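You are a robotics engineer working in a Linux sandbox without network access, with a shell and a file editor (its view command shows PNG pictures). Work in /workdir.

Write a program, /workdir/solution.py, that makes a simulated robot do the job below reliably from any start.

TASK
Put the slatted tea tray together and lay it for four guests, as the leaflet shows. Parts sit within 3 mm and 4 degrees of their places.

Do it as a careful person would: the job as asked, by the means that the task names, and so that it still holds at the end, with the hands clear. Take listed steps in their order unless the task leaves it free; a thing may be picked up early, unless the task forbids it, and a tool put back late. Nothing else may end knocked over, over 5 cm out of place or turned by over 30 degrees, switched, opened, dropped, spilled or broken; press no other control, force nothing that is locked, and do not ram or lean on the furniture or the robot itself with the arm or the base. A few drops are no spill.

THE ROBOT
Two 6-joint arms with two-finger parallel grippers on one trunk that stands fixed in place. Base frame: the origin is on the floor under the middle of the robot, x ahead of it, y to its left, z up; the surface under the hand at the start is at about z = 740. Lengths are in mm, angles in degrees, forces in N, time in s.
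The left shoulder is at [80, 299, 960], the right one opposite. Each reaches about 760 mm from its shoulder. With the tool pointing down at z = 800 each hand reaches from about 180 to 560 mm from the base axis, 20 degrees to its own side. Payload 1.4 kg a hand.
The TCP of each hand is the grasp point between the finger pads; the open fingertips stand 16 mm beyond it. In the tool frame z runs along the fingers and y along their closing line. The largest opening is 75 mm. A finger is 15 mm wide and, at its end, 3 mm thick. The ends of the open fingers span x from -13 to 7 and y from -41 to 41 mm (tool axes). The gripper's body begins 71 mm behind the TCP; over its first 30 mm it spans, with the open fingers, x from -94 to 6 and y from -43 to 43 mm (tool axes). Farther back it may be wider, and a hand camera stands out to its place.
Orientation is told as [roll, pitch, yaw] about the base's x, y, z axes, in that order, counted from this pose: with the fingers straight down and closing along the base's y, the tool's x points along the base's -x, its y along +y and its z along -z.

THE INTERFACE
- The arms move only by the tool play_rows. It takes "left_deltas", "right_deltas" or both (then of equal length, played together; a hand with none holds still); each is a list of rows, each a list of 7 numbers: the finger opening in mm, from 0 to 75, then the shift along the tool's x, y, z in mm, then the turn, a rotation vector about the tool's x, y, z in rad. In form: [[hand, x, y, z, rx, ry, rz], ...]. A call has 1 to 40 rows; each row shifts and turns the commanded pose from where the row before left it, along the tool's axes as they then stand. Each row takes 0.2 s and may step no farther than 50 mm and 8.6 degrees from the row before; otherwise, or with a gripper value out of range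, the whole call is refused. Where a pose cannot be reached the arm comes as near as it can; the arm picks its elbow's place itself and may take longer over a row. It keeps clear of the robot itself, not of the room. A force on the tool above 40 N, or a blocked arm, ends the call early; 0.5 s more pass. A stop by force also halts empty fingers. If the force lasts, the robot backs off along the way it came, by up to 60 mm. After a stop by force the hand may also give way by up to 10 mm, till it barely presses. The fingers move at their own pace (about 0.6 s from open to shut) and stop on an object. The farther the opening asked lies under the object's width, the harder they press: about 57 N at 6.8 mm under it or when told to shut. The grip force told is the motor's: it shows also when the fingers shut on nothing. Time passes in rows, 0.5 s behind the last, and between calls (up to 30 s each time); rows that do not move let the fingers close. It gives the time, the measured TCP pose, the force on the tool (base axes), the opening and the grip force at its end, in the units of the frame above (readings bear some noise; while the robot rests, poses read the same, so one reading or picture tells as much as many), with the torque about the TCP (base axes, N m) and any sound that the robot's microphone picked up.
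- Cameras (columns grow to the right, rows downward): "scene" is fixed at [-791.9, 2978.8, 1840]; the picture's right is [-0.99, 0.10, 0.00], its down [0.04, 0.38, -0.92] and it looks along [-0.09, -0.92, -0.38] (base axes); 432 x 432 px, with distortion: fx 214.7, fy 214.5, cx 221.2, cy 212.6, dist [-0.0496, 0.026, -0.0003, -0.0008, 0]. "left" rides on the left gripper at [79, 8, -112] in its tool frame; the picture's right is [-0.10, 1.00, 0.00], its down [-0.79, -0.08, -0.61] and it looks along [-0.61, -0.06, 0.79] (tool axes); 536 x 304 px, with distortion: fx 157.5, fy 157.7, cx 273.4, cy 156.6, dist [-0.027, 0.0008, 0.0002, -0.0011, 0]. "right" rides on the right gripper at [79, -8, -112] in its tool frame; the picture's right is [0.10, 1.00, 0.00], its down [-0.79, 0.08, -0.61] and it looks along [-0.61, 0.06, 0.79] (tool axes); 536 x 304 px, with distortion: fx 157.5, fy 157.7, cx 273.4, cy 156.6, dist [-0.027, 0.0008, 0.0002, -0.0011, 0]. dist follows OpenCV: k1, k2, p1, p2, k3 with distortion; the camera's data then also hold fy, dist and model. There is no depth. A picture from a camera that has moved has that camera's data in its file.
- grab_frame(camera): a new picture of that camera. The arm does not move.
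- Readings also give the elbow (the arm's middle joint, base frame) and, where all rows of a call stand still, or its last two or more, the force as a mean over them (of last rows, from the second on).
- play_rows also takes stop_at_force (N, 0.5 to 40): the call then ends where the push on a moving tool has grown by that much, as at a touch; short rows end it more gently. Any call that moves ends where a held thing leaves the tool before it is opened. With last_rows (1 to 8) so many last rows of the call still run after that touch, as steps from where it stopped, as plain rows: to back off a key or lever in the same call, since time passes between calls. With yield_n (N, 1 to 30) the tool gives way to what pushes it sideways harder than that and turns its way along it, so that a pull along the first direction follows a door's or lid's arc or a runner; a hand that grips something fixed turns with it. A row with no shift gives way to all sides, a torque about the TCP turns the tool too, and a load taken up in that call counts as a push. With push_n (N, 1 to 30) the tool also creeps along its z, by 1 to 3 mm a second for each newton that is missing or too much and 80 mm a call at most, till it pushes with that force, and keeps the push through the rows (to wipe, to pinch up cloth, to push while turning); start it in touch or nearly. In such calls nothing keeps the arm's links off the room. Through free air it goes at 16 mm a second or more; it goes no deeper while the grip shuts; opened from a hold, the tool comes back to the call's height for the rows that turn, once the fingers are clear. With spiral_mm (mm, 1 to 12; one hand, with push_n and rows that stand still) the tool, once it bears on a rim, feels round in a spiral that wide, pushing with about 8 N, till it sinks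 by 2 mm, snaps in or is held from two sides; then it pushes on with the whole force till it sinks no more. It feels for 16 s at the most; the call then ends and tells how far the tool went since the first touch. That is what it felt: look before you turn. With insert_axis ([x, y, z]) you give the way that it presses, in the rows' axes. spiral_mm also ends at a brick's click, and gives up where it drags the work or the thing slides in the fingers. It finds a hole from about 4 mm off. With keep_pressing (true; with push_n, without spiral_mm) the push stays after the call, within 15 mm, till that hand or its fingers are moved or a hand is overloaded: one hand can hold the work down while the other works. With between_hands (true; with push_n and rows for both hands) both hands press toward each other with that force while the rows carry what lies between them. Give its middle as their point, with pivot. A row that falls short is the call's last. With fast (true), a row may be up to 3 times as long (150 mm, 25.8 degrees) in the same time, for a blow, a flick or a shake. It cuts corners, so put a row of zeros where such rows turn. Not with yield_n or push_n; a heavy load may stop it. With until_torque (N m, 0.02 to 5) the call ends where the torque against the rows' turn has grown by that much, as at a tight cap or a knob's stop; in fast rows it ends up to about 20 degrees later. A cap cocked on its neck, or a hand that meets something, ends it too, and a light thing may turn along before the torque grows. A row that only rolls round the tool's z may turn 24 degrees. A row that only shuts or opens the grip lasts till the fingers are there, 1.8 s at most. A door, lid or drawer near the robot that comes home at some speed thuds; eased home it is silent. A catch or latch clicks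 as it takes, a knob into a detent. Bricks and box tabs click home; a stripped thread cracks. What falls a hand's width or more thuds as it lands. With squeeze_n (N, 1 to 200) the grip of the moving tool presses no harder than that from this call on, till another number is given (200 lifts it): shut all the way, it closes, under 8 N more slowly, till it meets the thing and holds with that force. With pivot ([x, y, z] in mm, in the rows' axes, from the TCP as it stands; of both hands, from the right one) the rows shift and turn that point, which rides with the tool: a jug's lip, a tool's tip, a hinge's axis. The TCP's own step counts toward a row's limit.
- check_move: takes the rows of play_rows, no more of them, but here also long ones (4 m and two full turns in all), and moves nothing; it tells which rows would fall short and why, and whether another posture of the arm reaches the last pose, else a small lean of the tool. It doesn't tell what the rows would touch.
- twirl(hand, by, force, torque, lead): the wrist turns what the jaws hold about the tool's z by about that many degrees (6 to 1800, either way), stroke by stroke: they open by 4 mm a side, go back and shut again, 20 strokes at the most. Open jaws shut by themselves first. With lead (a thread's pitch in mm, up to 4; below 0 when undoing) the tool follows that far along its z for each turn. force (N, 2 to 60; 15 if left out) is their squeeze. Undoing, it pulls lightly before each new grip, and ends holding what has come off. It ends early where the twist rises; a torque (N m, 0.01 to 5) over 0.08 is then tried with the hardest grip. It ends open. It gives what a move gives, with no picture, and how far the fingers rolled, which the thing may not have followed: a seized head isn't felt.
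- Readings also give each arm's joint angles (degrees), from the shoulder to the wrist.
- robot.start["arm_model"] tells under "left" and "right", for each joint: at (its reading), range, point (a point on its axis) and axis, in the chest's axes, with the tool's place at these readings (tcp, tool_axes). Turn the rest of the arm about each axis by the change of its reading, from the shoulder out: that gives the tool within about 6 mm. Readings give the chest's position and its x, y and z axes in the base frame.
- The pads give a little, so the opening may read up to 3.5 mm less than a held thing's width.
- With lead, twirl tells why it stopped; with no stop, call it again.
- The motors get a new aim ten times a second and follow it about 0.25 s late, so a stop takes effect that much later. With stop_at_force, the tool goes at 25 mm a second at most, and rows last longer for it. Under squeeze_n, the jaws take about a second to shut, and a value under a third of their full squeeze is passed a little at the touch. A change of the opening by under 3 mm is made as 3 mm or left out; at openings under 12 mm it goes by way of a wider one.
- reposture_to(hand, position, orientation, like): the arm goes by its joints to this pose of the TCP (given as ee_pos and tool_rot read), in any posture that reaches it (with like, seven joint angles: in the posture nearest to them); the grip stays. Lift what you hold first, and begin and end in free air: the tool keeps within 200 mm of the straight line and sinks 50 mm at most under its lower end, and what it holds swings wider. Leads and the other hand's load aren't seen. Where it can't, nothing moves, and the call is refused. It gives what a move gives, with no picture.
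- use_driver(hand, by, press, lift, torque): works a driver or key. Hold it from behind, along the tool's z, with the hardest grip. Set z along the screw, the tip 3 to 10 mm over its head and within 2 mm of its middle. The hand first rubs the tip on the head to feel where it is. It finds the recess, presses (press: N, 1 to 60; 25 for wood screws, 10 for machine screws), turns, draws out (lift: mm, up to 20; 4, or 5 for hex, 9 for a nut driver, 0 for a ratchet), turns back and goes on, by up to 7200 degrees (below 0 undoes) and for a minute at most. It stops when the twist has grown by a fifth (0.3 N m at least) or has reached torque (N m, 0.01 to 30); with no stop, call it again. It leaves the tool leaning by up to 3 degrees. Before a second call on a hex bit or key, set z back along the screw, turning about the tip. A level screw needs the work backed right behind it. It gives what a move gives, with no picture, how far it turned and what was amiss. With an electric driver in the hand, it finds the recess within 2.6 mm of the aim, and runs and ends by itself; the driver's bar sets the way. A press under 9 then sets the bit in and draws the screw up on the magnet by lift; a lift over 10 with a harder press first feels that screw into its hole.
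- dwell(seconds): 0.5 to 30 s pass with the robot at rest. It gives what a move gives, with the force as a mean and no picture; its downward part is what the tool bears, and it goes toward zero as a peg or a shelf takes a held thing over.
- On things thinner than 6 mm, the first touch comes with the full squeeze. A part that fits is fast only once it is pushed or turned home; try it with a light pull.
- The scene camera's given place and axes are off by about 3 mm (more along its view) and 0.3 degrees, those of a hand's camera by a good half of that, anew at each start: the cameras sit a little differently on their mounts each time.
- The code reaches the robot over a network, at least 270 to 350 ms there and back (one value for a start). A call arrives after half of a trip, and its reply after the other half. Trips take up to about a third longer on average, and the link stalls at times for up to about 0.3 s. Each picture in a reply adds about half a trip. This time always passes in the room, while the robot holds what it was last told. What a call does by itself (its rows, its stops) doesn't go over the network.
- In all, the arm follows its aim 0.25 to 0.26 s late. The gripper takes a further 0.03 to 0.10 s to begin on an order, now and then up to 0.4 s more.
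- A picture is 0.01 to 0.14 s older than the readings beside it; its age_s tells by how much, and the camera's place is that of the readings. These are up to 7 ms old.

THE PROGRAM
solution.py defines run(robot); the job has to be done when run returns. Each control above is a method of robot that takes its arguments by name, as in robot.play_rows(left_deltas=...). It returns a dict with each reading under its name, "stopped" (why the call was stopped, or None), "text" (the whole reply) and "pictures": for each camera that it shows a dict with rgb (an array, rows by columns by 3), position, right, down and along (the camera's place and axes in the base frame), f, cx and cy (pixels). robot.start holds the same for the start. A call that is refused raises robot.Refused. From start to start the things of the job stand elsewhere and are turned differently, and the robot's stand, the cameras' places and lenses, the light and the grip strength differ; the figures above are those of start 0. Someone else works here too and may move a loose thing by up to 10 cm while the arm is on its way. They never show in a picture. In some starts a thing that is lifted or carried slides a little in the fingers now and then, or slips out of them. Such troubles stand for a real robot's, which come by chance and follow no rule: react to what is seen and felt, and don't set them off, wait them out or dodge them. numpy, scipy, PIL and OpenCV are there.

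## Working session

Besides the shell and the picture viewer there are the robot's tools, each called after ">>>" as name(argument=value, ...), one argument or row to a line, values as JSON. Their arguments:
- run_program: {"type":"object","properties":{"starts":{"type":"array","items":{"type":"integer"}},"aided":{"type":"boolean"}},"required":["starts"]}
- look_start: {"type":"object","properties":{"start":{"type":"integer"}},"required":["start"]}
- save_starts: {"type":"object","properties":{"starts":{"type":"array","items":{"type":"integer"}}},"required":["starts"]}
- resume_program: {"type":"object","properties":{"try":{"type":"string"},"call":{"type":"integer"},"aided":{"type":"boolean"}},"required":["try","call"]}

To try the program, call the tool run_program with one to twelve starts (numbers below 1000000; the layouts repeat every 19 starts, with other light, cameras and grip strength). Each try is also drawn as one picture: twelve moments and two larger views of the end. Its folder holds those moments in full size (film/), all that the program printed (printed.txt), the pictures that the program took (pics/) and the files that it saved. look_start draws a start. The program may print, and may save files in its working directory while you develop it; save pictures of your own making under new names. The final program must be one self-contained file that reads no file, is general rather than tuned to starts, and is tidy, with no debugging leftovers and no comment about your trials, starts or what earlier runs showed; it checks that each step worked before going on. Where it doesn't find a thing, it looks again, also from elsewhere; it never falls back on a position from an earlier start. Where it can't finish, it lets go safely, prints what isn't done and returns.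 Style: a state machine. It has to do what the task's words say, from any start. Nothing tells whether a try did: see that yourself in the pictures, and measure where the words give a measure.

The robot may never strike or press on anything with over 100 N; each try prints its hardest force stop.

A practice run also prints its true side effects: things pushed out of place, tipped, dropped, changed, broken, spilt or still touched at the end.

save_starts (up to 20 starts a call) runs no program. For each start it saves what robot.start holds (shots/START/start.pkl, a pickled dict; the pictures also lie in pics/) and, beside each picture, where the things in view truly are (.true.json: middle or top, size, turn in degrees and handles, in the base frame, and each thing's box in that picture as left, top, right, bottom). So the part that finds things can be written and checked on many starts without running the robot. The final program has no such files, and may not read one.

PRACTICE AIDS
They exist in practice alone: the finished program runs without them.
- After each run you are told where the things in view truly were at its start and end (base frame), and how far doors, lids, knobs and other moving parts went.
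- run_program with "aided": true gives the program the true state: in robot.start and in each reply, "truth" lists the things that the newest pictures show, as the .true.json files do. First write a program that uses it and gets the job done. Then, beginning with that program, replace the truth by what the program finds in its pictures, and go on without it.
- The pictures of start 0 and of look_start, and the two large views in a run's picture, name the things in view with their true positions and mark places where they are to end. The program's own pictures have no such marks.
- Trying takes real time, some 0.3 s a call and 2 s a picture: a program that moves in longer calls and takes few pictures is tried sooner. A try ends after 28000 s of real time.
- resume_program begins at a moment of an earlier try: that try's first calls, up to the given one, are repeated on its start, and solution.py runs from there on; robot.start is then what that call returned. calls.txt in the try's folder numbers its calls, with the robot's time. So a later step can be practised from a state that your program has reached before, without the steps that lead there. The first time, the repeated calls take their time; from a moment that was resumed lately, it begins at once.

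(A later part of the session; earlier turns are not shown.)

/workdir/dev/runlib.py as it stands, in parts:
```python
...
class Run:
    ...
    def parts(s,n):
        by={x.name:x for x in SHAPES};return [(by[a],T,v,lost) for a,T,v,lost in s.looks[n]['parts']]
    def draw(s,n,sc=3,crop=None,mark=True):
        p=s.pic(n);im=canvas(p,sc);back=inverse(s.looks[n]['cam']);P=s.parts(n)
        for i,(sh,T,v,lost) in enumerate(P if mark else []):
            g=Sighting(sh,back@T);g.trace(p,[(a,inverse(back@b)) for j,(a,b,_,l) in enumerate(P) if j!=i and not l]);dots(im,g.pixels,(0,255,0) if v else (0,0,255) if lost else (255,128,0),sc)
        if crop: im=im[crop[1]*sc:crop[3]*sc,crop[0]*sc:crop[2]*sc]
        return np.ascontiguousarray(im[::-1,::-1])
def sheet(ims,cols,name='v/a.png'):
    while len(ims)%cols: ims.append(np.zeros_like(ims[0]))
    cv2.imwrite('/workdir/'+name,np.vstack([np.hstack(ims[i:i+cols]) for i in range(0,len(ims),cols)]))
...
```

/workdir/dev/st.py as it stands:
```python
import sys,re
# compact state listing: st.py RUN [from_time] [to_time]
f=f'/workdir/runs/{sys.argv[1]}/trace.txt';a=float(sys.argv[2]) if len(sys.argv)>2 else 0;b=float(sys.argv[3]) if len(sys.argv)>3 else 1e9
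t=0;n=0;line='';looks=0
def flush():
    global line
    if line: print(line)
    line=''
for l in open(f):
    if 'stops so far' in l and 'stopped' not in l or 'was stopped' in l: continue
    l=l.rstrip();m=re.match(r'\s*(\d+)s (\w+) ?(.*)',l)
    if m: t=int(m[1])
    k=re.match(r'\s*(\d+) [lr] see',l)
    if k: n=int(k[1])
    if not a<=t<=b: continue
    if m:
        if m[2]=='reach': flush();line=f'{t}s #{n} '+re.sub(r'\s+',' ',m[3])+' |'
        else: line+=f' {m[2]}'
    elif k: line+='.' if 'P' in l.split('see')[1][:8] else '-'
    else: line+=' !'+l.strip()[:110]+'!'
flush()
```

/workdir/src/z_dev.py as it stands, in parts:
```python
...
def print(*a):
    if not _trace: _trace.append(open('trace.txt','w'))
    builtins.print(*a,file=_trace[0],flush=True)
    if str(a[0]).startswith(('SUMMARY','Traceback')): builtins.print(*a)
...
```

>>> run_program(
  starts=[1,3,6,7,8,9,10,11,12,13,15,18],
  aided=true,
)

```text
start 1: the program ran to its end; ended at 1163 s after 758 calls; force stops 0; side effects: none; picture: runs/023_start1/film.png
truly, at the start (base frame, mm): drip pan middle [339.0, 600.0, 752.0], turned -2.0 degrees; slat middle [231.0, 61.0, 746.0], turned -6.0 degrees; slat middle [298.0, 110.0, 746.0], turned -1.0 degrees; slat middle [352.0, 71.0, 746.0], turned 5.0 degrees; slat middle [413.0, 79.0, 746.0], turned -2.0 degrees; slat middle [464.0, 75.0, 746.0], turned 0.0 degrees; slat middle [522.0, 92.0, 746.0], turned 175.0 degrees; clay teapot middle [318.0, 859.0, 768.0], turned -161.0 degrees; clay teapot lid middle [448.0, 744.0, 754.0], turned 41.0 degrees; tea pitcher middle [545.0, -111.0, 773.0], turned -35.0 degrees; tea sieve middle [330.0, -109.0, 753.0], turned 169.0 degrees; tasting cup middle [505.0, 387.0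, 756.0], turned 121.0 degrees; tasting cup middle [515.0, 544.0, 756.0], turned 67.0 degrees; tasting cup middle [487.0, 309.0, 756.0], turned -19.0 degrees; tasting cup middle [497.0, 227.0, 756.0], turned 38.0 degrees; tea tray frame middle [320.0, 350.0, 764.0], turned -90.0 degrees
truly, at the end (base frame, mm): drip pan middle [320.0, 350.0, 760.0], turned 90.0 degrees; slat middle [319.0, 250.0, 782.0], turned 90.0 degrees; slat middle [320.0, 410.0, 782.0], turned 90.0 degrees; slat middle [320.0, 449.0, 782.0], turned 90.0 degrees; slat middle [320.0, 369.0, 782.0], turned 90.0 degrees; slat middle [320.0, 329.0, 782.0], turned 90.0 degrees; slat middle [320.0, 289.0, 782.0], turned 90.0 degrees; clay teapot middle [355.0, 407.0, 816.0], turned -90.0 degrees; clay teapot lid middle [354.0, 409.0, 851.0], turned 77.0 degrees; tea pitcher middle [357.0, 288.0, 821.0], turned 92.0 degrees; tea sieve middle [357.0, 286.0, 853.0], turned -55.0 degrees; tasting cup middle [273.0, 442.0, 804.0], turned 100.0 degrees; tasting cup middle [273.0, 256.0, 804.0], turned -175.0 degrees; tasting cup middle [273.0, 380.0, 804.0], turned 30.0 degrees; tasting cup middle [273.0, 316.0, 804.0], turned 115.0 degrees; tea tray frame middle [320.0, 349.0, 764.0], turned -90.0 degrees
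SUMMARY troubles 0 [('teapot', 2), ('lid', 2)] undone []

start 3: the program ran to its end; ended at 1980 s after 1248 calls; force stops 0; side effects: none; picture: runs/023_start3/film.png
truly, at the start (base frame, mm): drip pan middle [644.0, 195.0, 752.0], turned -52.0 degrees; slat middle [209.0, -121.0, 746.0], turned -52.0 degrees; slat middle [236.0, -198.0, 746.0], turned -44.0 degrees; slat middle [342.0, -176.0, 746.0], turned -47.0 degrees; slat middle [354.0, -240.0, 746.0], turned -49.0 degrees; slat middle [423.0, -276.0, 746.0], turned -47.0 degrees; slat middle [465.0, -411.0, 746.0], turned 32.0 degrees; clay teapot middle [802.0, 307.0, 768.0], turned 14.0 degrees; clay teapot lid middle [694.0, 362.0, 754.0], turned 7.0 degrees; tea pitcher middle [413.0, -466.0, 773.0], turned -47.0 degrees; tea sieve middle [253.0, -379.0, 753.0], turned 44.0 degrees; tasting cup middle [699.0, 1.0, 756.0], turned 34.0 degrees; tasting cup middle [635.0, -73.0, 756.0], turned -37.0 degrees; tasting cup middle [593.0, -151.0, 756.0], turned -35.0 degrees; tasting cup middle [531.0, -193.0, 756.0], turned -120.0 degrees; tea tray frame middle [474.0, 21.0, 764.0], turned -135.0 degrees
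truly, at the end (base frame, mm): drip pan middle [520.0, 53.0, 760.0], turned 48.0 degrees; slat middle [451.0, -22.0, 782.0], turned -132.0 degrees; slat middle [584.0, 127.0, 782.0], turned 48.0 degrees; slat middle [557.0, 97.0, 782.0], turned 48.0 degrees; slat middle [531.0, 67.0, 782.0], turned 48.0 degrees; slat middle [502.0, 38.0, 782.0], turned 48.0 degrees; slat middle [477.0, 9.0, 782.0], turned 48.0 degrees; clay teapot middle [583.0, 75.0, 816.0], turned -130.0 degrees; clay teapot lid middle [586.0, 76.0, 851.0], turned 0.0 degrees; tea pitcher middle [503.0, -15.0, 821.0], turned 50.0 degrees; tea sieve middle [503.0, -15.0, 853.0], turned 32.0 degrees; tasting cup middle [421.0, 15.0, 804.0], turned -95.0 degrees; tasting cup middle [460.0, 60.0, 804.0], turned 20.0 degrees; tasting cup middle [502.0, 107.0, 804.0], turned 51.0 degrees; tasting cup middle [543.0, 154.0, 804.0], turned -102.0 degrees
SUMMARY troubles 3 [('slat 6', 2), ('cup 2', 2)] undone []

start 6: the program ran to its end; ended at 936 s after 622 calls; force stops 0; side effects: none; picture: runs/023_start6/film.png
truly, at the start (base frame, mm): drip pan middle [395.0, 590.0, 752.0], turned 0.0 degrees; slat middle [277.0, 79.0, 746.0], turned -3.0 degrees; slat middle [341.0, 114.0, 746.0], turned 1.0 degrees; slat middle [401.0, 67.0, 746.0], turned -6.0 degrees; slat middle [476.0, 74.0, 746.0], turned 1.0 degrees; slat middle [525.0, 91.0, 746.0], turned 1.0 degrees; slat middle [646.0, 15.0, 746.0], turned -72.0 degrees; clay teapot middle [434.0, 774.0, 768.0], turned -100.0 degrees; clay teapot lid middle [254.0, 714.0, 754.0], turned -74.0 degrees; tea pitcher middle [471.0, -95.0, 773.0], turned -11.0 degrees; tea sieve middle [315.0, -127.0, 753.0], turned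 99.0 degrees; tasting cup middle [573.0, 544.0, 756.0], turned 125.0 degrees; tasting cup middle [600.0, 293.0, 756.0], turned 84.0 degrees; tasting cup middle [521.0, 334.0, 756.0], turned 154.0 degrees; tasting cup middle [594.0, 206.0, 756.0], turned 125.0 degrees; tea tray frame middle [370.0, 350.0, 764.0], turned -90.0 degrees
truly, at the end (base frame, mm): drip pan middle [368.0, 351.0, 760.0], turned 90.0 degrees; slat middle [370.0, 451.0, 782.0], turned 90.0 degrees; slat middle [370.0, 410.0, 782.0], turned 90.0 degrees; slat middle [369.0, 370.0, 782.0], turned 90.0 degrees; slat middle [371.0, 331.0, 782.0], turned 90.0 degrees; slat middle [371.0, 291.0, 782.0], turned 90.0 degrees; slat middle [371.0, 251.0, 782.0], turned -90.0 degrees; clay teapot middle [405.0, 409.0, 816.0], turned -90.0 degrees; clay teapot lid middle [405.0, 410.0, 851.0], turned -147.0 degrees; tea pitcher middle [405.0, 290.0, 821.0], turned 91.0 degrees; tea sieve middle [406.0, 288.0, 853.0], turned -60.0 degrees; tasting cup middle [324.0, 255.0, 804.0], turned 166.0 degrees; tasting cup middle [324.0, 319.0, 804.0], turned 31.0 degrees; tasting cup middle [322.0, 443.0, 804.0], turned -165.0 degrees; tasting cup middle [324.0, 382.0, 804.0], turned 1.0 degrees; tea tray frame middle [370.0, 350.0, 764.0], turned -90.0 degrees
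SUMMARY troubles 1 [] undone []

start 7: the program ran to its end; ended at 1329 s after 914 calls; force stops 0; side effects: none; picture: runs/023_start7/film.png
truly, at the start (base frame, mm): drip pan middle [377.0, 614.0, 752.0], turned -16.0 degrees; slat middle [285.0, 77.0, 746.0], turned 1.0 degrees; slat middle [357.0, 78.0, 746.0], turned 0.0 degrees; slat middle [409.0, 61.0, 746.0], turned 4.0 degrees; slat middle [472.0, 103.0, 746.0], turned 3.0 degrees; slat middle [531.0, 122.0, 746.0], turned -1.0 degrees; slat middle [659.0, 32.0, 746.0], turned 67.0 degrees; clay teapot middle [458.0, 823.0, 768.0], turned 138.0 degrees; clay teapot lid middle [295.0, 817.0, 754.0], turned -4.0 degrees; tea pitcher middle [476.0, -135.0, 773.0], turned 58.0 degrees; tea sieve middle [323.0, -75.0, 753.0], turned 21.0 degrees; tasting cup middle [497.0, 470.0, 756.0], turned -91.0 degrees; tasting cup middle [562.0, 380.0, 756.0], turned 155.0 degrees; tasting cup middle [564.0, 551.0, 756.0], turned 150.0 degrees; tea tray frame middle [370.0, 350.0, 764.0], turned -90.0 degrees
truly, at the end (base frame, mm): drip pan middle [369.0, 349.0, 760.0], turned 90.0 degrees; slat middle [369.0, 449.0, 782.0], turned 90.0 degrees; slat middle [371.0, 370.0, 782.0], turned 90.0 degrees; slat middle [370.0, 329.0, 782.0], turned 90.0 degrees; slat middle [371.0, 410.0, 782.0], turned 90.0 degrees; slat middle [371.0, 250.0, 782.0], turned 90.0 degrees; clay teapot middle [401.0, 408.0, 816.0], turned -89.0 degrees; tea sieve middle [404.0, 289.0, 853.0], turned 54.0 degrees; tasting cup middle [562.0, 380.0, 756.0], turned 155.0 degrees; tasting cup middle [566.0, 293.0, 756.0], turned 148.0 degrees; tea tray frame middle [370.0, 350.0, 764.0], turned -90.0 degrees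; jasmine middle [425.0, -690.0, 758.0], turned -65.0 degrees; oolong middle [355.0, -775.0, 758.0], turned -90.0 degrees
SUMMARY troubles 2 [('cup 3', 0), ('cup 4', 0)] undone ['cup 3', 'cup 4']

start 8: the program ran to its end; ended at 674 s after 423 calls; force stops 0; side effects: none; picture: runs/023_start8/film.png
truly, at the start (base frame, mm): drip pan middle [329.0, 597.0, 752.0], turned 1.0 degrees; slat middle [231.0, 119.0, 746.0], turned 0.0 degrees; slat middle [283.0, 89.0, 746.0], turned 5.0 degrees; slat middle [364.0, 77.0, 746.0], turned 0.0 degrees; slat middle [427.0, 107.0, 746.0], turned -1.0 degrees; slat middle [475.0, 91.0, 746.0], turned 1.0 degrees; slat middle [547.0, 105.0, 746.0], turned 6.0 degrees; clay teapot middle [332.0, 766.0, 768.0], turned -119.0 degrees; clay teapot lid middle [237.0, 779.0, 754.0], turned -17.0 degrees; tea pitcher middle [670.0, 72.0, 773.0], turned -50.0 degrees; tea sieve middle [406.0, -79.0, 753.0], turned 113.0 degrees; tasting cup middle [545.0, 522.0, 756.0], turned 87.0 degrees; tasting cup middle [484.0, 413.0, 756.0], turned 126.0 degrees; tasting cup middle [529.0, 314.0, 756.0], turned 58.0 degrees; tasting cup middle [480.0, 236.0, 756.0], turned -92.0 degrees; tea tray frame middle [320.0, 350.0, 764.0], turned -90.0 degrees
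truly, at the end (base frame, mm): slat middle [321.0, 411.0, 782.0], turned 90.0 degrees; clay teapot middle [332.0, 766.0, 768.0], turned -119.0 degrees; tea pitcher middle [670.0, 72.0, 773.0], turned -50.0 degrees; tea tray frame middle [320.0, 350.0, 764.0], turned -90.0 degrees; jasmine middle [375.0, -690.0, 758.0], turned -65.0 degrees; oolong middle [305.0, -775.0, 758.0], turned -90.0 degrees; tea brick middle [455.0, -785.0, 751.0], turned -15.0 degrees
SUMMARY troubles 1 [('slat 6', 0), ('pitcher', 0), ('teapot', 0), ('sieve', 0), ('lid', 0), ('cup 1', 0), ('cup 2', 0), ('cup 3', 0), ('cup 4', 0)] undone ['slat 6', 'pitcher', 'teapot', 'sieve', 'lid', 'cup 1', 'cup 2', 'cup 3', 'cup 4']

start 9: the program ran to its end; ended at 1285 s after 864 calls; force stops 0; side effects: none; picture: runs/023_start9/film.png
truly, at the start (base frame, mm): drip pan middle [416.0, 614.0, 752.0], turned -5.0 degrees; slat middle [332.0, 116.0, 746.0], turned -9.0 degrees; slat middle [394.0, 86.0, 746.0], turned 1.0 degrees; slat middle [449.0, 118.0, 746.0], turned -4.0 degrees; slat middle [512.0, 88.0, 746.0], turned 5.0 degrees; slat middle [571.0, 105.0, 746.0], turned -2.0 degrees; slat middle [654.0, 59.0, 746.0], turned -10.0 degrees; clay teapot middle [535.0, 779.0, 768.0], turned 47.0 degrees; clay teapot lid middle [369.0, 786.0, 754.0], turned 151.0 degrees; tea pitcher middle [382.0, -199.0, 773.0], turned -89.0 degrees; tea sieve middle [354.0, -56.0, 753.0], turned 117.0 degrees; tasting cup middle [618.0, 531.0, 756.0], turned 151.0 degrees; tasting cup middle [556.0, 438.0, 756.0], turned -106.0 degrees; tasting cup middle [665.0, 318.0, 756.0], turned -96.0 degrees; tasting cup middle [590.0, 350.0, 756.0], turned -89.0 degrees; tea tray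 frame middle [420.0, 350.0, 764.0], turned -90.0 degrees
truly, at the end (base frame, mm): drip pan middle [419.0, 352.0, 760.0], turned 90.0 degrees; slat middle [421.0, 451.0, 782.0], turned 90.0 degrees; slat middle [420.0, 371.0, 782.0], turned 90.0 degrees; slat middle [419.0, 411.0, 782.0], turned 90.0 degrees; slat middle [420.0, 331.0, 782.0], turned 90.0 degrees; slat middle [420.0, 292.0, 782.0], turned -90.0 degrees; slat middle [420.0, 251.0, 782.0], turned 90.0 degrees; clay teapot middle [454.0, 412.0, 816.0], turned -89.0 degrees; clay teapot lid middle [453.0, 412.0, 851.0], turned 152.0 degrees; tea pitcher middle [455.0, 289.0, 821.0], turned 90.0 degrees; tea sieve middle [455.0, 290.0, 853.0], turned 17.0 degrees; tasting cup middle [374.0, 320.0, 804.0], turned 80.0 degrees; tasting cup middle [374.0, 382.0, 804.0], turned -47.0 degrees; tasting cup middle [373.0, 258.0, 804.0], turned -58.0 degrees; tasting cup middle [375.0, 445.0, 804.0], turned 11.0 degrees; tea tray frame middle [420.0, 351.0, 764.0], turned -90.0 degrees
SUMMARY troubles 0 [('cup 3', 2)] undone []

start 10: the program ran to its end; ended at 960 s after 649 calls; force stops 0; side effects: none; picture: runs/023_start10/film.png
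truly, at the start (base frame, mm): drip pan middle [309.0, 593.0, 752.0], turned 0.0 degrees; slat middle [209.0, 95.0, 746.0], turned 1.0 degrees; slat middle [301.0, 73.0, 746.0], turned -5.0 degrees; slat middle [365.0, 78.0, 746.0], turned -178.0 degrees; slat middle [415.0, 99.0, 746.0], turned 0.0 degrees; slat middle [485.0, 68.0, 746.0], turned -3.0 degrees; slat middle [635.0, 34.0, 746.0], turned 47.0 degrees; clay teapot middle [459.0, 770.0, 768.0], turned 161.0 degrees; clay teapot lid middle [258.0, 765.0, 754.0], turned 132.0 degrees; tea pitcher middle [271.0, -118.0, 773.0], turned 70.0 degrees; tea sieve middle [396.0, -80.0, 753.0], turned -72.0 degrees; tasting cup middle [539.0, 538.0, 756.0], turned -109.0 degrees; tasting cup middle [529.0, 421.0, 756.0], turned -55.0 degrees; tasting cup middle [451.0, 331.0, 756.0], turned -94.0 degrees; tasting cup middle [528.0, 318.0, 756.0], turned 116.0 degrees; tea tray frame middle [320.0, 350.0, 764.0], turned -90.0 degrees
truly, at the end (base frame, mm): drip pan middle [318.0, 350.0, 760.0], turned 90.0 degrees; slat middle [319.0, 251.0, 782.0], turned -90.0 degrees; slat middle [319.0, 450.0, 782.0], turned 90.0 degrees; slat middle [319.0, 371.0, 782.0], turned -90.0 degrees; slat middle [320.0, 331.0, 782.0], turned 90.0 degrees; slat middle [319.0, 410.0, 782.0], turned 90.0 degrees; slat middle [320.0, 291.0, 782.0], turned 90.0 degrees; clay teapot middle [354.0, 408.0, 816.0], turned -90.0 degrees; clay teapot lid middle [353.0, 409.0, 851.0], turned -176.0 degrees; tea pitcher middle [354.0, 290.0, 821.0], turned 89.0 degrees; tea sieve middle [353.0, 289.0, 853.0], turned 78.0 degrees; tasting cup middle [272.0, 256.0, 804.0], turned 12.0 degrees; tasting cup middle [273.0, 444.0, 804.0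], turned -93.0 degrees; tasting cup middle [272.0, 383.0, 804.0], turned -123.0 degrees; tasting cup middle [272.0, 320.0, 804.0], turned 157.0 degrees; tea tray frame middle [320.0, 351.0, 764.0], turned -90.0 degrees
SUMMARY troubles 0 [] undone []

start 11: the program ran to its end; ended at 942 s after 662 calls; force stops 0; side effects: none; picture: runs/023_start11/film.png
truly, at the start (base frame, mm): drip pan middle [361.0, -9.0, 752.0], turned 1.0 degrees; slat middle [233.0, -534.0, 746.0], turned -1.0 degrees; slat middle [299.0, -519.0, 746.0], turned 2.0 degrees; slat middle [359.0, -507.0, 746.0], turned -5.0 degrees; slat middle [414.0, -531.0, 746.0], turned -1.0 degrees; slat middle [470.0, -535.0, 746.0], turned 5.0 degrees; slat middle [544.0, -501.0, 746.0], turned -4.0 degrees; clay teapot middle [456.0, 217.0, 768.0], turned -73.0 degrees; clay teapot lid middle [298.0, 162.0, 754.0], turned -74.0 degrees; tea pitcher middle [401.0, -684.0, 773.0], turned 139.0 degrees; tea sieve middle [302.0, -736.0, 753.0], turned -25.0 degrees; tasting cup middle [529.0, -97.0, 756.0], turned 149.0 degrees; tasting cup middle [473.0, -281.0, 756.0], turned 136.0 degrees; tasting cup middle [517.0, -362.0, 756.0], turned -6.0 degrees; tea tray frame middle [320.0, -250.0, 764.0], turned -90.0 degrees
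truly, at the end (base frame, mm): drip pan middle [320.0, -249.0, 760.0], turned 90.0 degrees; slat middle [319.0, -229.0, 782.0], turned 90.0 degrees; slat middle [319.0, -150.0, 782.0], turned 90.0 degrees; slat middle [319.0, -189.0, 782.0], turned 90.0 degrees; slat middle [320.0, -269.0, 782.0], turned 90.0 degrees; slat middle [320.0, -309.0, 782.0], turned 90.0 degrees; slat middle [321.0, -349.0, 782.0], turned 90.0 degrees; clay teapot middle [356.0, -191.0, 816.0], turned -90.0 degrees; tea pitcher middle [355.0, -308.0, 821.0], turned 91.0 degrees; tea sieve middle [355.0, -308.0, 853.0], turned -54.0 degrees; tasting cup middle [273.0, -342.0, 804.0], turned 120.0 degrees; tasting cup middle [273.0, -157.0, 804.0], turned -108.0 degrees; tasting cup middle [273.0, -218.0, 804.0], turned 26.0 degrees; tasting cup middle [274.0, -280.0, 804.0], turned 25.0 degrees; tea tray frame middle [320.0, -249.0, 764.0], turned -90.0 degrees
SUMMARY troubles 0 [('pitcher', 2)] undone []

start 12: the program ran to its end; ended at 794 s after 499 calls; force stops 0; side effects: none; picture: runs/023_start12/film.png
truly, at the start (base frame, mm): drip pan middle [322.0, 605.0, 752.0], turned -3.0 degrees; slat middle [223.0, 81.0, 746.0], turned -2.0 degrees; slat middle [289.0, 61.0, 746.0], turned -5.0 degrees; slat middle [359.0, 77.0, 746.0], turned -6.0 degrees; slat middle [416.0, 115.0, 746.0], turned -2.0 degrees; slat middle [475.0, 91.0, 746.0], turned 1.0 degrees; slat middle [621.0, 97.0, 746.0], turned -77.0 degrees; clay teapot middle [407.0, 774.0, 768.0], turned 155.0 degrees; clay teapot lid middle [300.0, 735.0, 754.0], turned -104.0 degrees; tea pitcher middle [342.0, -135.0, 773.0], turned 150.0 degrees; tea sieve middle [599.0, -5.0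, 753.0], turned 88.0 degrees; tasting cup middle [551.0, 534.0, 756.0], turned 33.0 degrees; tasting cup middle [464.0, 448.0, 756.0], turned -72.0 degrees; tasting cup middle [475.0, 298.0, 756.0], turned 150.0 degrees; tea tray frame middle [320.0, 350.0, 764.0], turned -90.0 degrees
truly, at the end (base frame, mm): slat middle [320.0, 452.0, 782.0], turned 90.0 degrees; clay teapot middle [407.0, 774.0, 768.0], turned 155.0 degrees; clay teapot lid middle [300.0, 735.0, 754.0], turned -104.0 degrees; tea tray frame middle [320.0, 352.0, 764.0], turned -90.0 degrees; jasmine middle [375.0, -690.0, 758.0], turned -65.0 degrees; oolong middle [305.0, -775.0, 758.0], turned -90.0 degrees; tea brick middle [455.0, -785.0, 751.0], turned -15.0 degrees
SUMMARY troubles 1 [('slat 6', 0), ('pitcher', 0), ('teapot', 0), ('sieve', 0), ('lid', 0), ('cup 1', 0), ('cup 2', 0), ('cup 3', 0), ('cup 4', 0)] undone ['slat 6', 'pitcher', 'teapot', 'sieve', 'lid', 'cup 1', 'cup 2', 'cup 3', 'cup 4']

start 13: the program ran to its end; ended at 1194 s after 774 calls; force stops 0; side effects: none; picture: runs/023_start13/film.png
truly, at the start (base frame, mm): drip pan middle [328.0, 12.0, 752.0], turned -3.0 degrees; slat middle [220.0, -518.0, 746.0], turned -6.0 degrees; slat middle [288.0, -524.0, 746.0], turned -4.0 degrees; slat middle [348.0, -491.0, 746.0], turned -2.0 degrees; slat middle [409.0, -482.0, 746.0], turned 9.0 degrees; slat middle [492.0, -503.0, 746.0], turned -10.0 degrees; slat middle [602.0, -597.0, 746.0], turned 5.0 degrees; clay teapot middle [505.0, 196.0, 768.0], turned -100.0 degrees; clay teapot lid middle [242.0, 150.0, 754.0], turned 149.0 degrees; tea pitcher middle [392.0, -652.0, 773.0], turned -101.0 degrees; tea sieve middle [343.0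, -745.0, 753.0], turned -56.0 degrees; tasting cup middle [491.0, -167.0, 756.0], turned -80.0 degrees; tasting cup middle [540.0, -31.0, 756.0], turned -86.0 degrees; tasting cup middle [505.0, -373.0, 756.0], turned -15.0 degrees; tasting cup middle [483.0, -260.0, 756.0], turned 31.0 degrees; tea tray frame middle [320.0, -250.0, 764.0], turned -90.0 degrees
truly, at the end (base frame, mm): drip pan middle [320.0, -251.0, 760.0], turned 90.0 degrees; slat middle [321.0, -150.0, 782.0], turned 90.0 degrees; slat middle [319.0, -190.0, 782.0], turned 90.0 degrees; slat middle [321.0, -230.0, 782.0], turned 90.0 degrees; slat middle [319.0, -271.0, 782.0], turned 90.0 degrees; slat middle [319.0, -310.0, 782.0], turned 90.0 degrees; slat middle [319.0, -350.0, 782.0], turned 90.0 degrees; clay teapot middle [355.0, -191.0, 816.0], turned -90.0 degrees; clay teapot lid middle [355.0, -190.0, 851.0], turned 90.0 degrees; tea pitcher middle [356.0, -311.0, 821.0], turned 88.0 degrees; tea sieve middle [357.0, -312.0, 853.0], turned 23.0 degrees; tasting cup middle [273.0, -218.0, 804.0], turned 111.0 degrees; tasting cup middle [274.0, -345.0, 804.0], turned -35.0 degrees; tasting cup middle [273.0, -157.0, 804.0], turned -34.0 degrees; tasting cup middle [273.0, -282.0, 804.0], turned 111.0 degrees; tea tray frame middle [320.0, -250.0, 764.0], turned -90.0 degrees
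SUMMARY troubles 0 [] undone []

start 15: the program ran to its end; ended at 1025 s after 675 calls; force stops 0; side effects: none; picture: runs/023_start15/film.png
truly, at the start (base frame, mm): drip pan middle [373.0, 626.0, 752.0], turned -3.0 degrees; slat middle [286.0, 114.0, 746.0], turned 8.0 degrees; slat middle [352.0, 89.0, 746.0], turned 0.0 degrees; slat middle [412.0, 102.0, 746.0], turned -3.0 degrees; slat middle [470.0, 107.0, 746.0], turned 5.0 degrees; slat middle [526.0, 82.0, 746.0], turned 3.0 degrees; slat middle [662.0, 7.0, 746.0], turned -128.0 degrees; clay teapot middle [376.0, 779.0, 768.0], turned -42.0 degrees; clay teapot lid middle [633.0, 619.0, 754.0], turned 2.0 degrees; tea pitcher middle [503.0, -83.0, 773.0], turned 50.0 degrees; tea sieve middle [305.0, -74.0, 753.0], turned -69.0 degrees; tasting cup middle [578.0, 542.0, 756.0], turned -98.0 degrees; tasting cup middle [502.0, 392.0, 756.0], turned -90.0 degrees; tasting cup middle [587.0, 470.0, 756.0], turned 4.0 degrees; tasting cup middle [578.0, 384.0, 756.0], turned 115.0 degrees; tea tray frame middle [370.0, 350.0, 764.0], turned -90.0 degrees
truly, at the end (base frame, mm): drip pan middle [373.0, 351.0, 760.0], turned 90.0 degrees; slat middle [370.0, 451.0, 782.0], turned 90.0 degrees; slat middle [370.0, 411.0, 782.0], turned 90.0 degrees; slat middle [370.0, 371.0, 782.0], turned 90.0 degrees; slat middle [369.0, 331.0, 782.0], turned 90.0 degrees; slat middle [370.0, 292.0, 782.0], turned 90.0 degrees; slat middle [371.0, 252.0, 782.0], turned -90.0 degrees; clay teapot middle [407.0, 410.0, 816.0], turned -91.0 degrees; clay teapot lid middle [408.0, 410.0, 851.0], turned -165.0 degrees; tea pitcher middle [406.0, 292.0, 821.0], turned 91.0 degrees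; tea sieve middle [407.0, 293.0, 853.0], turned -87.0 degrees; tasting cup middle [323.0, 258.0, 804.0], turned -37.0 degrees; tasting cup middle [323.0, 445.0, 804.0], turned -119.0 degrees; tasting cup middle [323.0, 321.0, 804.0], turned -85.0 degrees; tasting cup middle [323.0, 382.0, 804.0], turned 146.0 degrees; tea tray frame middle [370.0, 351.0, 764.0], turned -90.0 degrees
SUMMARY troubles 0 [('cup 4', 2)] undone []

start 18: the program ran to its end; ended at 1284 s after 835 calls; force stops 0; side effects: none; picture: runs/023_start18/film.png
truly, at the start (base frame, mm): drip pan middle [438.0, 601.0, 752.0], turned 178.0 degrees; slat middle [316.0, 18.0, 746.0], turned 4.0 degrees; slat middle [387.0, 71.0, 746.0], turned -2.0 degrees; slat middle [451.0, 67.0, 746.0], turned 12.0 degrees; slat middle [521.0, 86.0, 746.0], turned -1.0 degrees; slat middle [601.0, 156.0, 746.0], turned -2.0 degrees; slat middle [681.0, 2.0, 746.0], turned -20.0 degrees; clay teapot middle [432.0, 872.0, 768.0], turned 176.0 degrees; clay teapot lid middle [401.0, 767.0, 754.0], turned 119.0 degrees; tea pitcher middle [373.0, -137.0, 773.0], turned -28.0 degrees; tea sieve middle [495.0, -146.0, 753.0], turned -13.0 degrees; tasting cup middle [671.0, 670.0, 756.0], turned -177.0 degrees; tasting cup middle [571.0, 397.0, 756.0], turned -86.0 degrees; tasting cup middle [555.0, 290.0, 756.0], turned 78.0 degrees; tasting cup middle [573.0, 472.0, 756.0], turned 21.0 degrees; tea tray frame middle [420.0, 350.0, 764.0], turned -90.0 degrees
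truly, at the end (base frame, mm): drip pan middle [419.0, 351.0, 760.0], turned -90.0 degrees; slat middle [420.0, 450.0, 782.0], turned 90.0 degrees; slat middle [421.0, 410.0, 782.0], turned 90.0 degrees; slat middle [420.0, 371.0, 782.0], turned 90.0 degrees; slat middle [421.0, 330.0, 782.0], turned 90.0 degrees; slat middle [420.0, 290.0, 782.0], turned 90.0 degrees; slat middle [419.0, 250.0, 782.0], turned -90.0 degrees; clay teapot middle [454.0, 410.0, 816.0], turned -88.0 degrees; clay teapot lid middle [453.0, 411.0, 851.0], turned 127.0 degrees; tea pitcher middle [454.0, 289.0, 821.0], turned 92.0 degrees; tea sieve middle [455.0, 288.0, 853.0], turned -27.0 degrees; tasting cup middle [373.0, 257.0, 804.0], turned -104.0 degrees; tasting cup middle [373.0, 443.0, 804.0], turned -24.0 degrees; tasting cup middle [372.0, 383.0, 804.0], turned 61.0 degrees; tasting cup middle [373.0, 319.0, 804.0], turned 13.0 degrees; tea tray frame middle [420.0, 350.0, 764.0], turned -90.0 degrees
SUMMARY troubles 2 [('cup 3', 2)] undone []
```

```bash
cd /workdir && for s in 7 8 12; do echo "== $s"; python3 dev/st.py 023_start$s | cut -c1-520 | tail -4; done; echo == 3;  python3 dev/st.py 023_start3 | cut -c1-330 | grep -n '!\|search\|put_aside'; for s in 6 18; do echo == $s; python3 dev/st.py 023_start$s | cut -c1-400 | grep '!' ; done
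```

```text
== 7
1030s #714 sieve left fam 0 at [323.7 -73.9 740.4] tilt 0 to sieve [405.5 290.4] |. grasp... carry.. set_down..... check..
1081s #747 lid left fam 0 at [295.2 816.9 740. ] tilt 30 to lid [404.9 408.6] |. grasp.. carry.. set_down............... check..
1156s #801 cup 1 left fam 0 at [499.1 470.4 739.6] tilt 0 to cup 1 [323.9 442.9] |. grasp...... carry.. set_down.... check..
1210s #840 cup 2 left fam 0 at [565.9 551.3 739.5] tilt 30 to cup 2 [324.1 381.3] |. grasp.... carry.. set_down..... check.. !no way to take the cup to its place! search...--..-------- !no way to take the cup to its place! search. !no way to take the cup to its place! search. !no way to take the cup to its place! search. !no way to take the cup to its place! search. !no way to take the cup to its place! search give_up finish !Not done: cup 3, cup 4! !SUMMARY troubles 2 [('cup 3', 0), ('cup 4', 0)] undone ['cup 3', 
== 8
286s #189 slat 5 left fam 0 at [429. 90.9 740.1] tilt 0 to slat 5 [333.7 279. ] |. grasp.. carry. !TEXT 199 ['stopped in row 9 (left hand): the held thing left the tool; the commanded pose is now the measured ! recover.
310s #203 slat 5 left fam 0 at [400.6 154.1 740. ] tilt 10 to slat 5 [333.8 279.2] |-
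312s #205 slat 5 left fam 0 at [549. 83.1 739.9] tilt 20 to slat 5 [333.8 279.2] |.
317s #207 slat 5 left fam 0 at [549.5 82.6 739.9] tilt 30 to slat 5 [334.2 278.9] |. grasp........ carry.. set_down....... feel_in.... feel_in........ check.. !no way to take the slat to its place! search--------------- search-------- search--------------- search--------------- search--------- search give_up finish !Not done: slat 6, pitcher, teapot, sieve, lid, cup 1, cup 2, cup 3, cup 4! !SUMMARY troubles 1 [('slat 6', 0), ('pitcher', 0), ('teapot', 0), ('sieve', 0), ('lid', 0), ('cup 1', 0), ('cu!
== 12
333s #216 slat 4 left fam 1 at [222.9 72.5 740.1] tilt 0 to table [245. 75.] |. grasp.. carry-- set_down.. check..
364s #238 slat 4 left fam 0 at [245.1 76.4 740. ] tilt 0 to slat 4 [328.6 320.3] |. grasp.. carry.. set_down...... check..
408s #271 slat 5 left fam 0 at [620.1 74.8 739.7] tilt 38 to table [515. 105.] |. grasp.. carry.. set_down.. check..
440s #292 slat 5 left fam 0 at [512.6 106.3 740. ] tilt 0 to slat 5 [327.3 280.3] |. grasp....... carry.. set_down....... check.. search-.-------..---- search-.-....-..--- search-.-....--..---- search-.-------..---- search-.-....---.---- search give_up finish !Not done: slat 6, pitcher, teapot, sieve, lid, cup 1, cup 2, cup 3, cup 4! !SUMMARY troubles 1 [('slat 6', 0), ('pitcher', 0), ('teapot', 0), ('sieve', 0), ('lid', 0), ('cup 1', 0), ('cu!
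== 3
4:184s #113 slat 2 right fam 0 at [ 330. -183.3 740. ] tilt 0 to table [ 305. -165.] |. grasp.. !TEXT 122 ['stopped in row 5 (right hand): the held thing left the tool; the commanded pose is now the measured! recover.
8:351s #216 slat 3 left fam 0 at [ 275.2 -166.3 740. ] tilt 10 to slat 3 [479.8 25.7] |. grasp. !grasp: the slat is not where it was! recover.
9:368s #224 slat 3 left fam 0 at [ 203.3 -213.7 740. ] tilt 20 to slat 3 [479.9 25.5] |. grasp.. !grasp: the slat is not where it was! recover.
26:1490s #936 cup 2 right fam 0 at [ 582.3 -160.7 739.8] tilt 30 to cup 2 [495.7 99.6] |. grasp.. carry.. set_down............. put_aside carry.. set_down............ check..
31:1914s #1206 cup 4 left fam 0 at [336. -72.3 740. ] tilt 0 to cup 4 [411.6 8.8] |. grasp.. carry.. set_down........ check.. inspect.. finish !The tray is laid.! !SUMMARY troubles 3 [('slat 6', 2), ('cup 2', 2)] undone []!
== 6
138s #88 slat 2 left fam 0 at [344. 117.3 740. ] tilt 0 to slat 2 [368.4 414.2] |. grasp. !grasp: the slat is not where it was! recover.
862s #569 cup 4 left fam 0 at [568.6 554.8 739.7] tilt 30 to cup 4 [323.9 262.2] |. grasp...... carry.. set_down....... check.. inspect.. finish !The tray is laid.! !SUMMARY troubles 1 [] undone []!
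== 18
631s #411 teapot left fam 1 at [383.6 890.1 740. ] tilt 54 to table [275. 705.] |. grasp. !grasp: the teapot is not where it was! recover.
1145s #748 cup 4 left fam 0 at [629.6 696.7 739.9] tilt 58 to table [455. 555.] |. grasp- !grasp: the cup is not where it was! recover.
1214s #796 cup 4 left fam 0 at [453. 552.8 740.2] tilt 0 to cup 4 [350.1 270.9] |. grasp.... carry.. set_down.... check.. inspect.. finish !The tray is laid.! !SUMMARY troubles 2 [('cup 3', 2)] undone []!
```

```bash
cd /workdir && python3 dev/st.py 023_start12 | cut -c1-300 | head -8; grep -n "slat\]\|'slat'" runs/023_start12/trace.txt | head -5 | cut -c1-200; awk '/286s reach/{p=1} p' runs/023_start8/trace.txt | cut -c1-200 | sed -n 5,16p; grep -n "search" -A3 runs/023_start8/trace.txt | head -8 | cut -c1-200; grep "cup" runs/023_start7/trace.txt | tail -5 | cut -c1-200;  python3 dev/st.py 023_start7 | cut -c1-300 | grep '!' | head -3; cat dev/mapv.py
```

```text
 survey------------
51s #25 drip pan left fam 0 at [340.3 593.4 739.9] tilt 0 to drip pan [328.9 338.5] |. grasp.. carry.. set_down... check..
89s #49 slat 1 left fam 0 at [288.2 51.1 740. ] tilt 0 to slat 1 [333.4 438.5] |. grasp... carry.. set_down....... feel_in....... check..
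172s #105 slat 2 left fam 0 at [357.7 62.9 740. ] tilt 0 to slat 2 [332. 398.3] |. grasp.... carry- !TEXT 121 ['stopped in row 6 (left hand): the held thing left the tool; the commanded pose is now the measured ! recover.
203s #125 slat 2 left fam 0 at [416.7 100.1 740. ] tilt 0 to slat 2 [331.7 399.1] |. grasp..... carry.. set_down..... feel_in..... check..
273s #175 slat 3 left fam 0 at [474.6 73.6 739.9] tilt 0 to slat 3 [330.2 360.2] |. grasp.... carry.. set_down...... check..
328s #214 slat 4 left fam 0 at [223. 72.6 740.1] tilt 10 to slat 4 [328.8 320.2] |.
333s #216 slat 4 left fam 1 at [222.9 72.5 740.1] tilt 0 to table [245. 75.] |. grasp.. carry-- set_down.. check..
80:    145 l see  9F P0.75 ['slat']  est [ 1.9  0.7 34.7] yaw -0.2 lean 1.3 TRUE [ 2.  1. 34.] yaw 0.0 tilt 1 inhand [-1.2 -0.1  2.1  0.4 -0.5 -0. ]
82:    147 l see  6F P0.77 ['slat']  est [-0.1 -1.8 14.7] yaw 0.1 lean 0.4 TRUE [ 0. -2. 15.] yaw 0.0 tilt 1 inhand [-1.1 -0.1  2.1  0.3 -0.4 -0.1]
83:    150 l see  6F P0.76 ['slat']  est [ 0.2  1.  17.4] yaw 0.0 lean 0.2 TRUE [ 0.  1. 17.] yaw 0.0 tilt 0 inhand [-1.1 -0.1  2.1  0.2 -0.5 -0.2]
84:    153 l see  6F P0.77 ['slat']  est [ 0.3  1.  15.5] yaw -0.1 lean 0.1 TRUE [ 0.  1. 16.] yaw 0.0 tilt 0 inhand [-1.1 -0.1  2.1  0.2 -0.4 -0.2]
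85:    156 l see  6F P0.77 ['slat']  est [ 0.4  0.1 17.2] yaw 0.0 lean 0.3 TRUE [ 0.  0. 17.] yaw 0.0 tilt 0 inhand [-1.1 -0.1  2.   0.1 -0.4 -0.2]
    195 l see  4F P1.00   grasp [-1.3  0.8 -1.5 -0.3 -0.1  0.2] T[427.0, 107.0, 746.0] -1.0 0
   300s carry width 29.0
    198 l see  4F P0.89   inhand [ 1.5 -0.1  1.9  0.6 -0.1 -0.2]
   TEXT 199 ['stopped in row 9 (left hand): the held thing left the tool; the commanded pose is now the measured one']
carry: the left arm was stopped: stopped in row 9 (left hand): the held thing left the tool; the commanded pose is now the measured one
   305s recover 
    203 l see  7F P0.80   T[400.0, 173.0, 775.0] 41.0 26
   310s reach slat 5 left fam 0 at [400.6 154.1 740. ] tilt 10 to slat 5 [333.8 279.2]
    205 l see  5F -- ['slat']  grasp [-8.9 -3.4 56.8 -0.3  0.5  0.2] T[400.0, 173.0, 775.0] 41.0 26
   312s reach slat 5 left fam 0 at [549.   83.1 739.9] tilt 20 to slat 5 [333.8 279.2]
    207 l see  3  P1.00 ['slat']  grasp [19.5  7.4 55.3 -0.  -0.5 -0.5] T[547.0, 105.0, 746.0] 6.0 0
   317s reach slat 5 left fam 0 at [549.5  82.6 739.9] tilt 30 to slat 5 [334.2 278.9]
160:   433s search 
161-    291 l see  1  -- ['slat'] 
162-    293 l see  1  -- ['slat'] 
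163-    295 l see  1  -- ['slat'] 
--
176:   486s search 
177-    323 l see  1  -- ['slat'] 
178-    325 l see  1  -- ['slat'] 
no way to take the cup to its place
no way to take the cup to its place
no way to take the cup to its place
Not done: cup 3, cup 4
SUMMARY troubles 2 [('cup 3', 0), ('cup 4', 0)] undone ['cup 3', 'cup 4']
250s #159 slat 4 left fam 0 at [409.3 63.7 740.1] tilt 0 to slat 4 [370.2 330.7] |. grasp. !grasp: the slat is not where it was! recover.
891s #621 teapot left fam 0 at [459.7 823.9 740.1] tilt 50 to table [335. 675.] |. grasp....- !grasp: the fingers closed to 34.7 mm on the teapot! recover.
1210s #840 cup 2 left fam 0 at [565.9 551.3 739.5] tilt 30 to cup 2 [324.1 381.3] |. grasp.... carry.. set_down..... check.. !no way to take the cup to its place! search...--..-------- !no way to take the cup to its place! search. !no way to take the cup to its place! search. !no way to take the cup
from runlib import *
from plan import Fake
def mapview(name,upto=10):
    R=Run(name);st=pickle.load(open(f'shots/{int(name.split("start")[1])%19}/start.pkl','rb'));W=World([Hand(Fake(st),k) for k in('left','right')])
    W.bare,W.white=R.L['bare'],R.L['white'];P=R.parts(sorted(R.looks)[upto]);W.frame.local=P[0][1]
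    im=np.zeros(W.bare.shape+(3,),np.uint8);im[W.bare>W.white]=(60,90,120);im[W.white>W.bare]=(200,200,200);im[W.leaflet()>0,2]=255
    im=cv2.resize(im,None,fx=5,fy=5,interpolation=cv2.INTER_NEAREST);px=lambda p:((p[...,:2]-MAP_CORNER)/2)[...,::-1].astype(np.int32)
    d={}
    for l in R.L['looks'][:upto+4]:
        for t in l['truth'] or []: d[t['name'],tuple(t['centre'])]=t
    for t in d.values():
        a,b=np.array(t['size'][:2])/2;cv2.polylines(im,[px(apply(flat(*t['centre'],t['yaw']),np.array([(a,b,0),(a,-b,0),(-a,-b,0),(-a,b,0)])))],True,(0,255,0))
    return np.ascontiguousarray(im[::-1,::-1])
if __name__=='__main__': sheet([mapview(a) for a in sys.argv[1:]],1)
```

```bash
cd /workdir && awk '/172s reach/{p=1} p' runs/023_start12/trace.txt | cut -c1-200 | sed -n 7,16p; cd dev; cat > /tmp/t.py <<'EOF'
import sys;sys.path.insert(0,'/workdir/dev')
from off import *
R=Run('023_start8');A=Run('023_start12')
print([ (t['centre'],t['yaw'],t['tilt']) for t in A.looks[125]['truth'] if t['name']=='slat'])
sheet([R.draw(203,2),R.draw(205,2),A.draw(120,2),A.draw(125,2)],2)
R=Run('023_start7');n=max(R.looks);print([(s.name,T[:3,3].round(),lost) for s,T,v,lost in R.parts(n) if s is CUP])
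EOF
python3 /tmp/t.py
```

```text
    117 l see  6  P0.81   grasp [-1.1  0.7 -0.3 -0.2 -0.1  0.1] T[359.0, 77.0, 746.0] -6.0 0
   193s carry width 29.1
    120 l see  5  --   inhand [ 1.1 -0.4  1.1  0.4  0.1 -0.2]
   TEXT 121 ['stopped in row 6 (left hand): the held thing left the tool; the commanded pose is now the measured one']
carry: the left arm was stopped: stopped in row 6 (left hand): the held thing left the tool; the commanded pose is now the measured one
   198s recover 
    125 l see  7F P0.91   T[416.0, 115.0, 746.0] -2.0 0
   203s reach slat 2 left fam 0 at [416.7 100.1 740. ] tilt 0 to slat 2 [331.7 399.1]
    127 l see  7F P0.97   grasp [-3.4 -0.4 55.6 -0.2 -0.1  0.5] T[416.0, 115.0, 746.0] -2.0 0
   206s grasp 
[([223.0, 81.0, 746.0], -2.0, 0), ([368.0, 121.0, 755.0], -170.0, 90), ([416.0, 115.0, 746.0], -2.0, 0), ([475.0, 91.0, 746.0], 1.0, 0), ([621.0, 97.0, 746.0], -77.0, 0)]
[('cup', array([566., 294., 740.]), False), ('cup', array([324., 444., 789.]), False), ('cup', array([325., 380., 789.]), False), ('cup', array([563., 381., 739.]), False)]
```

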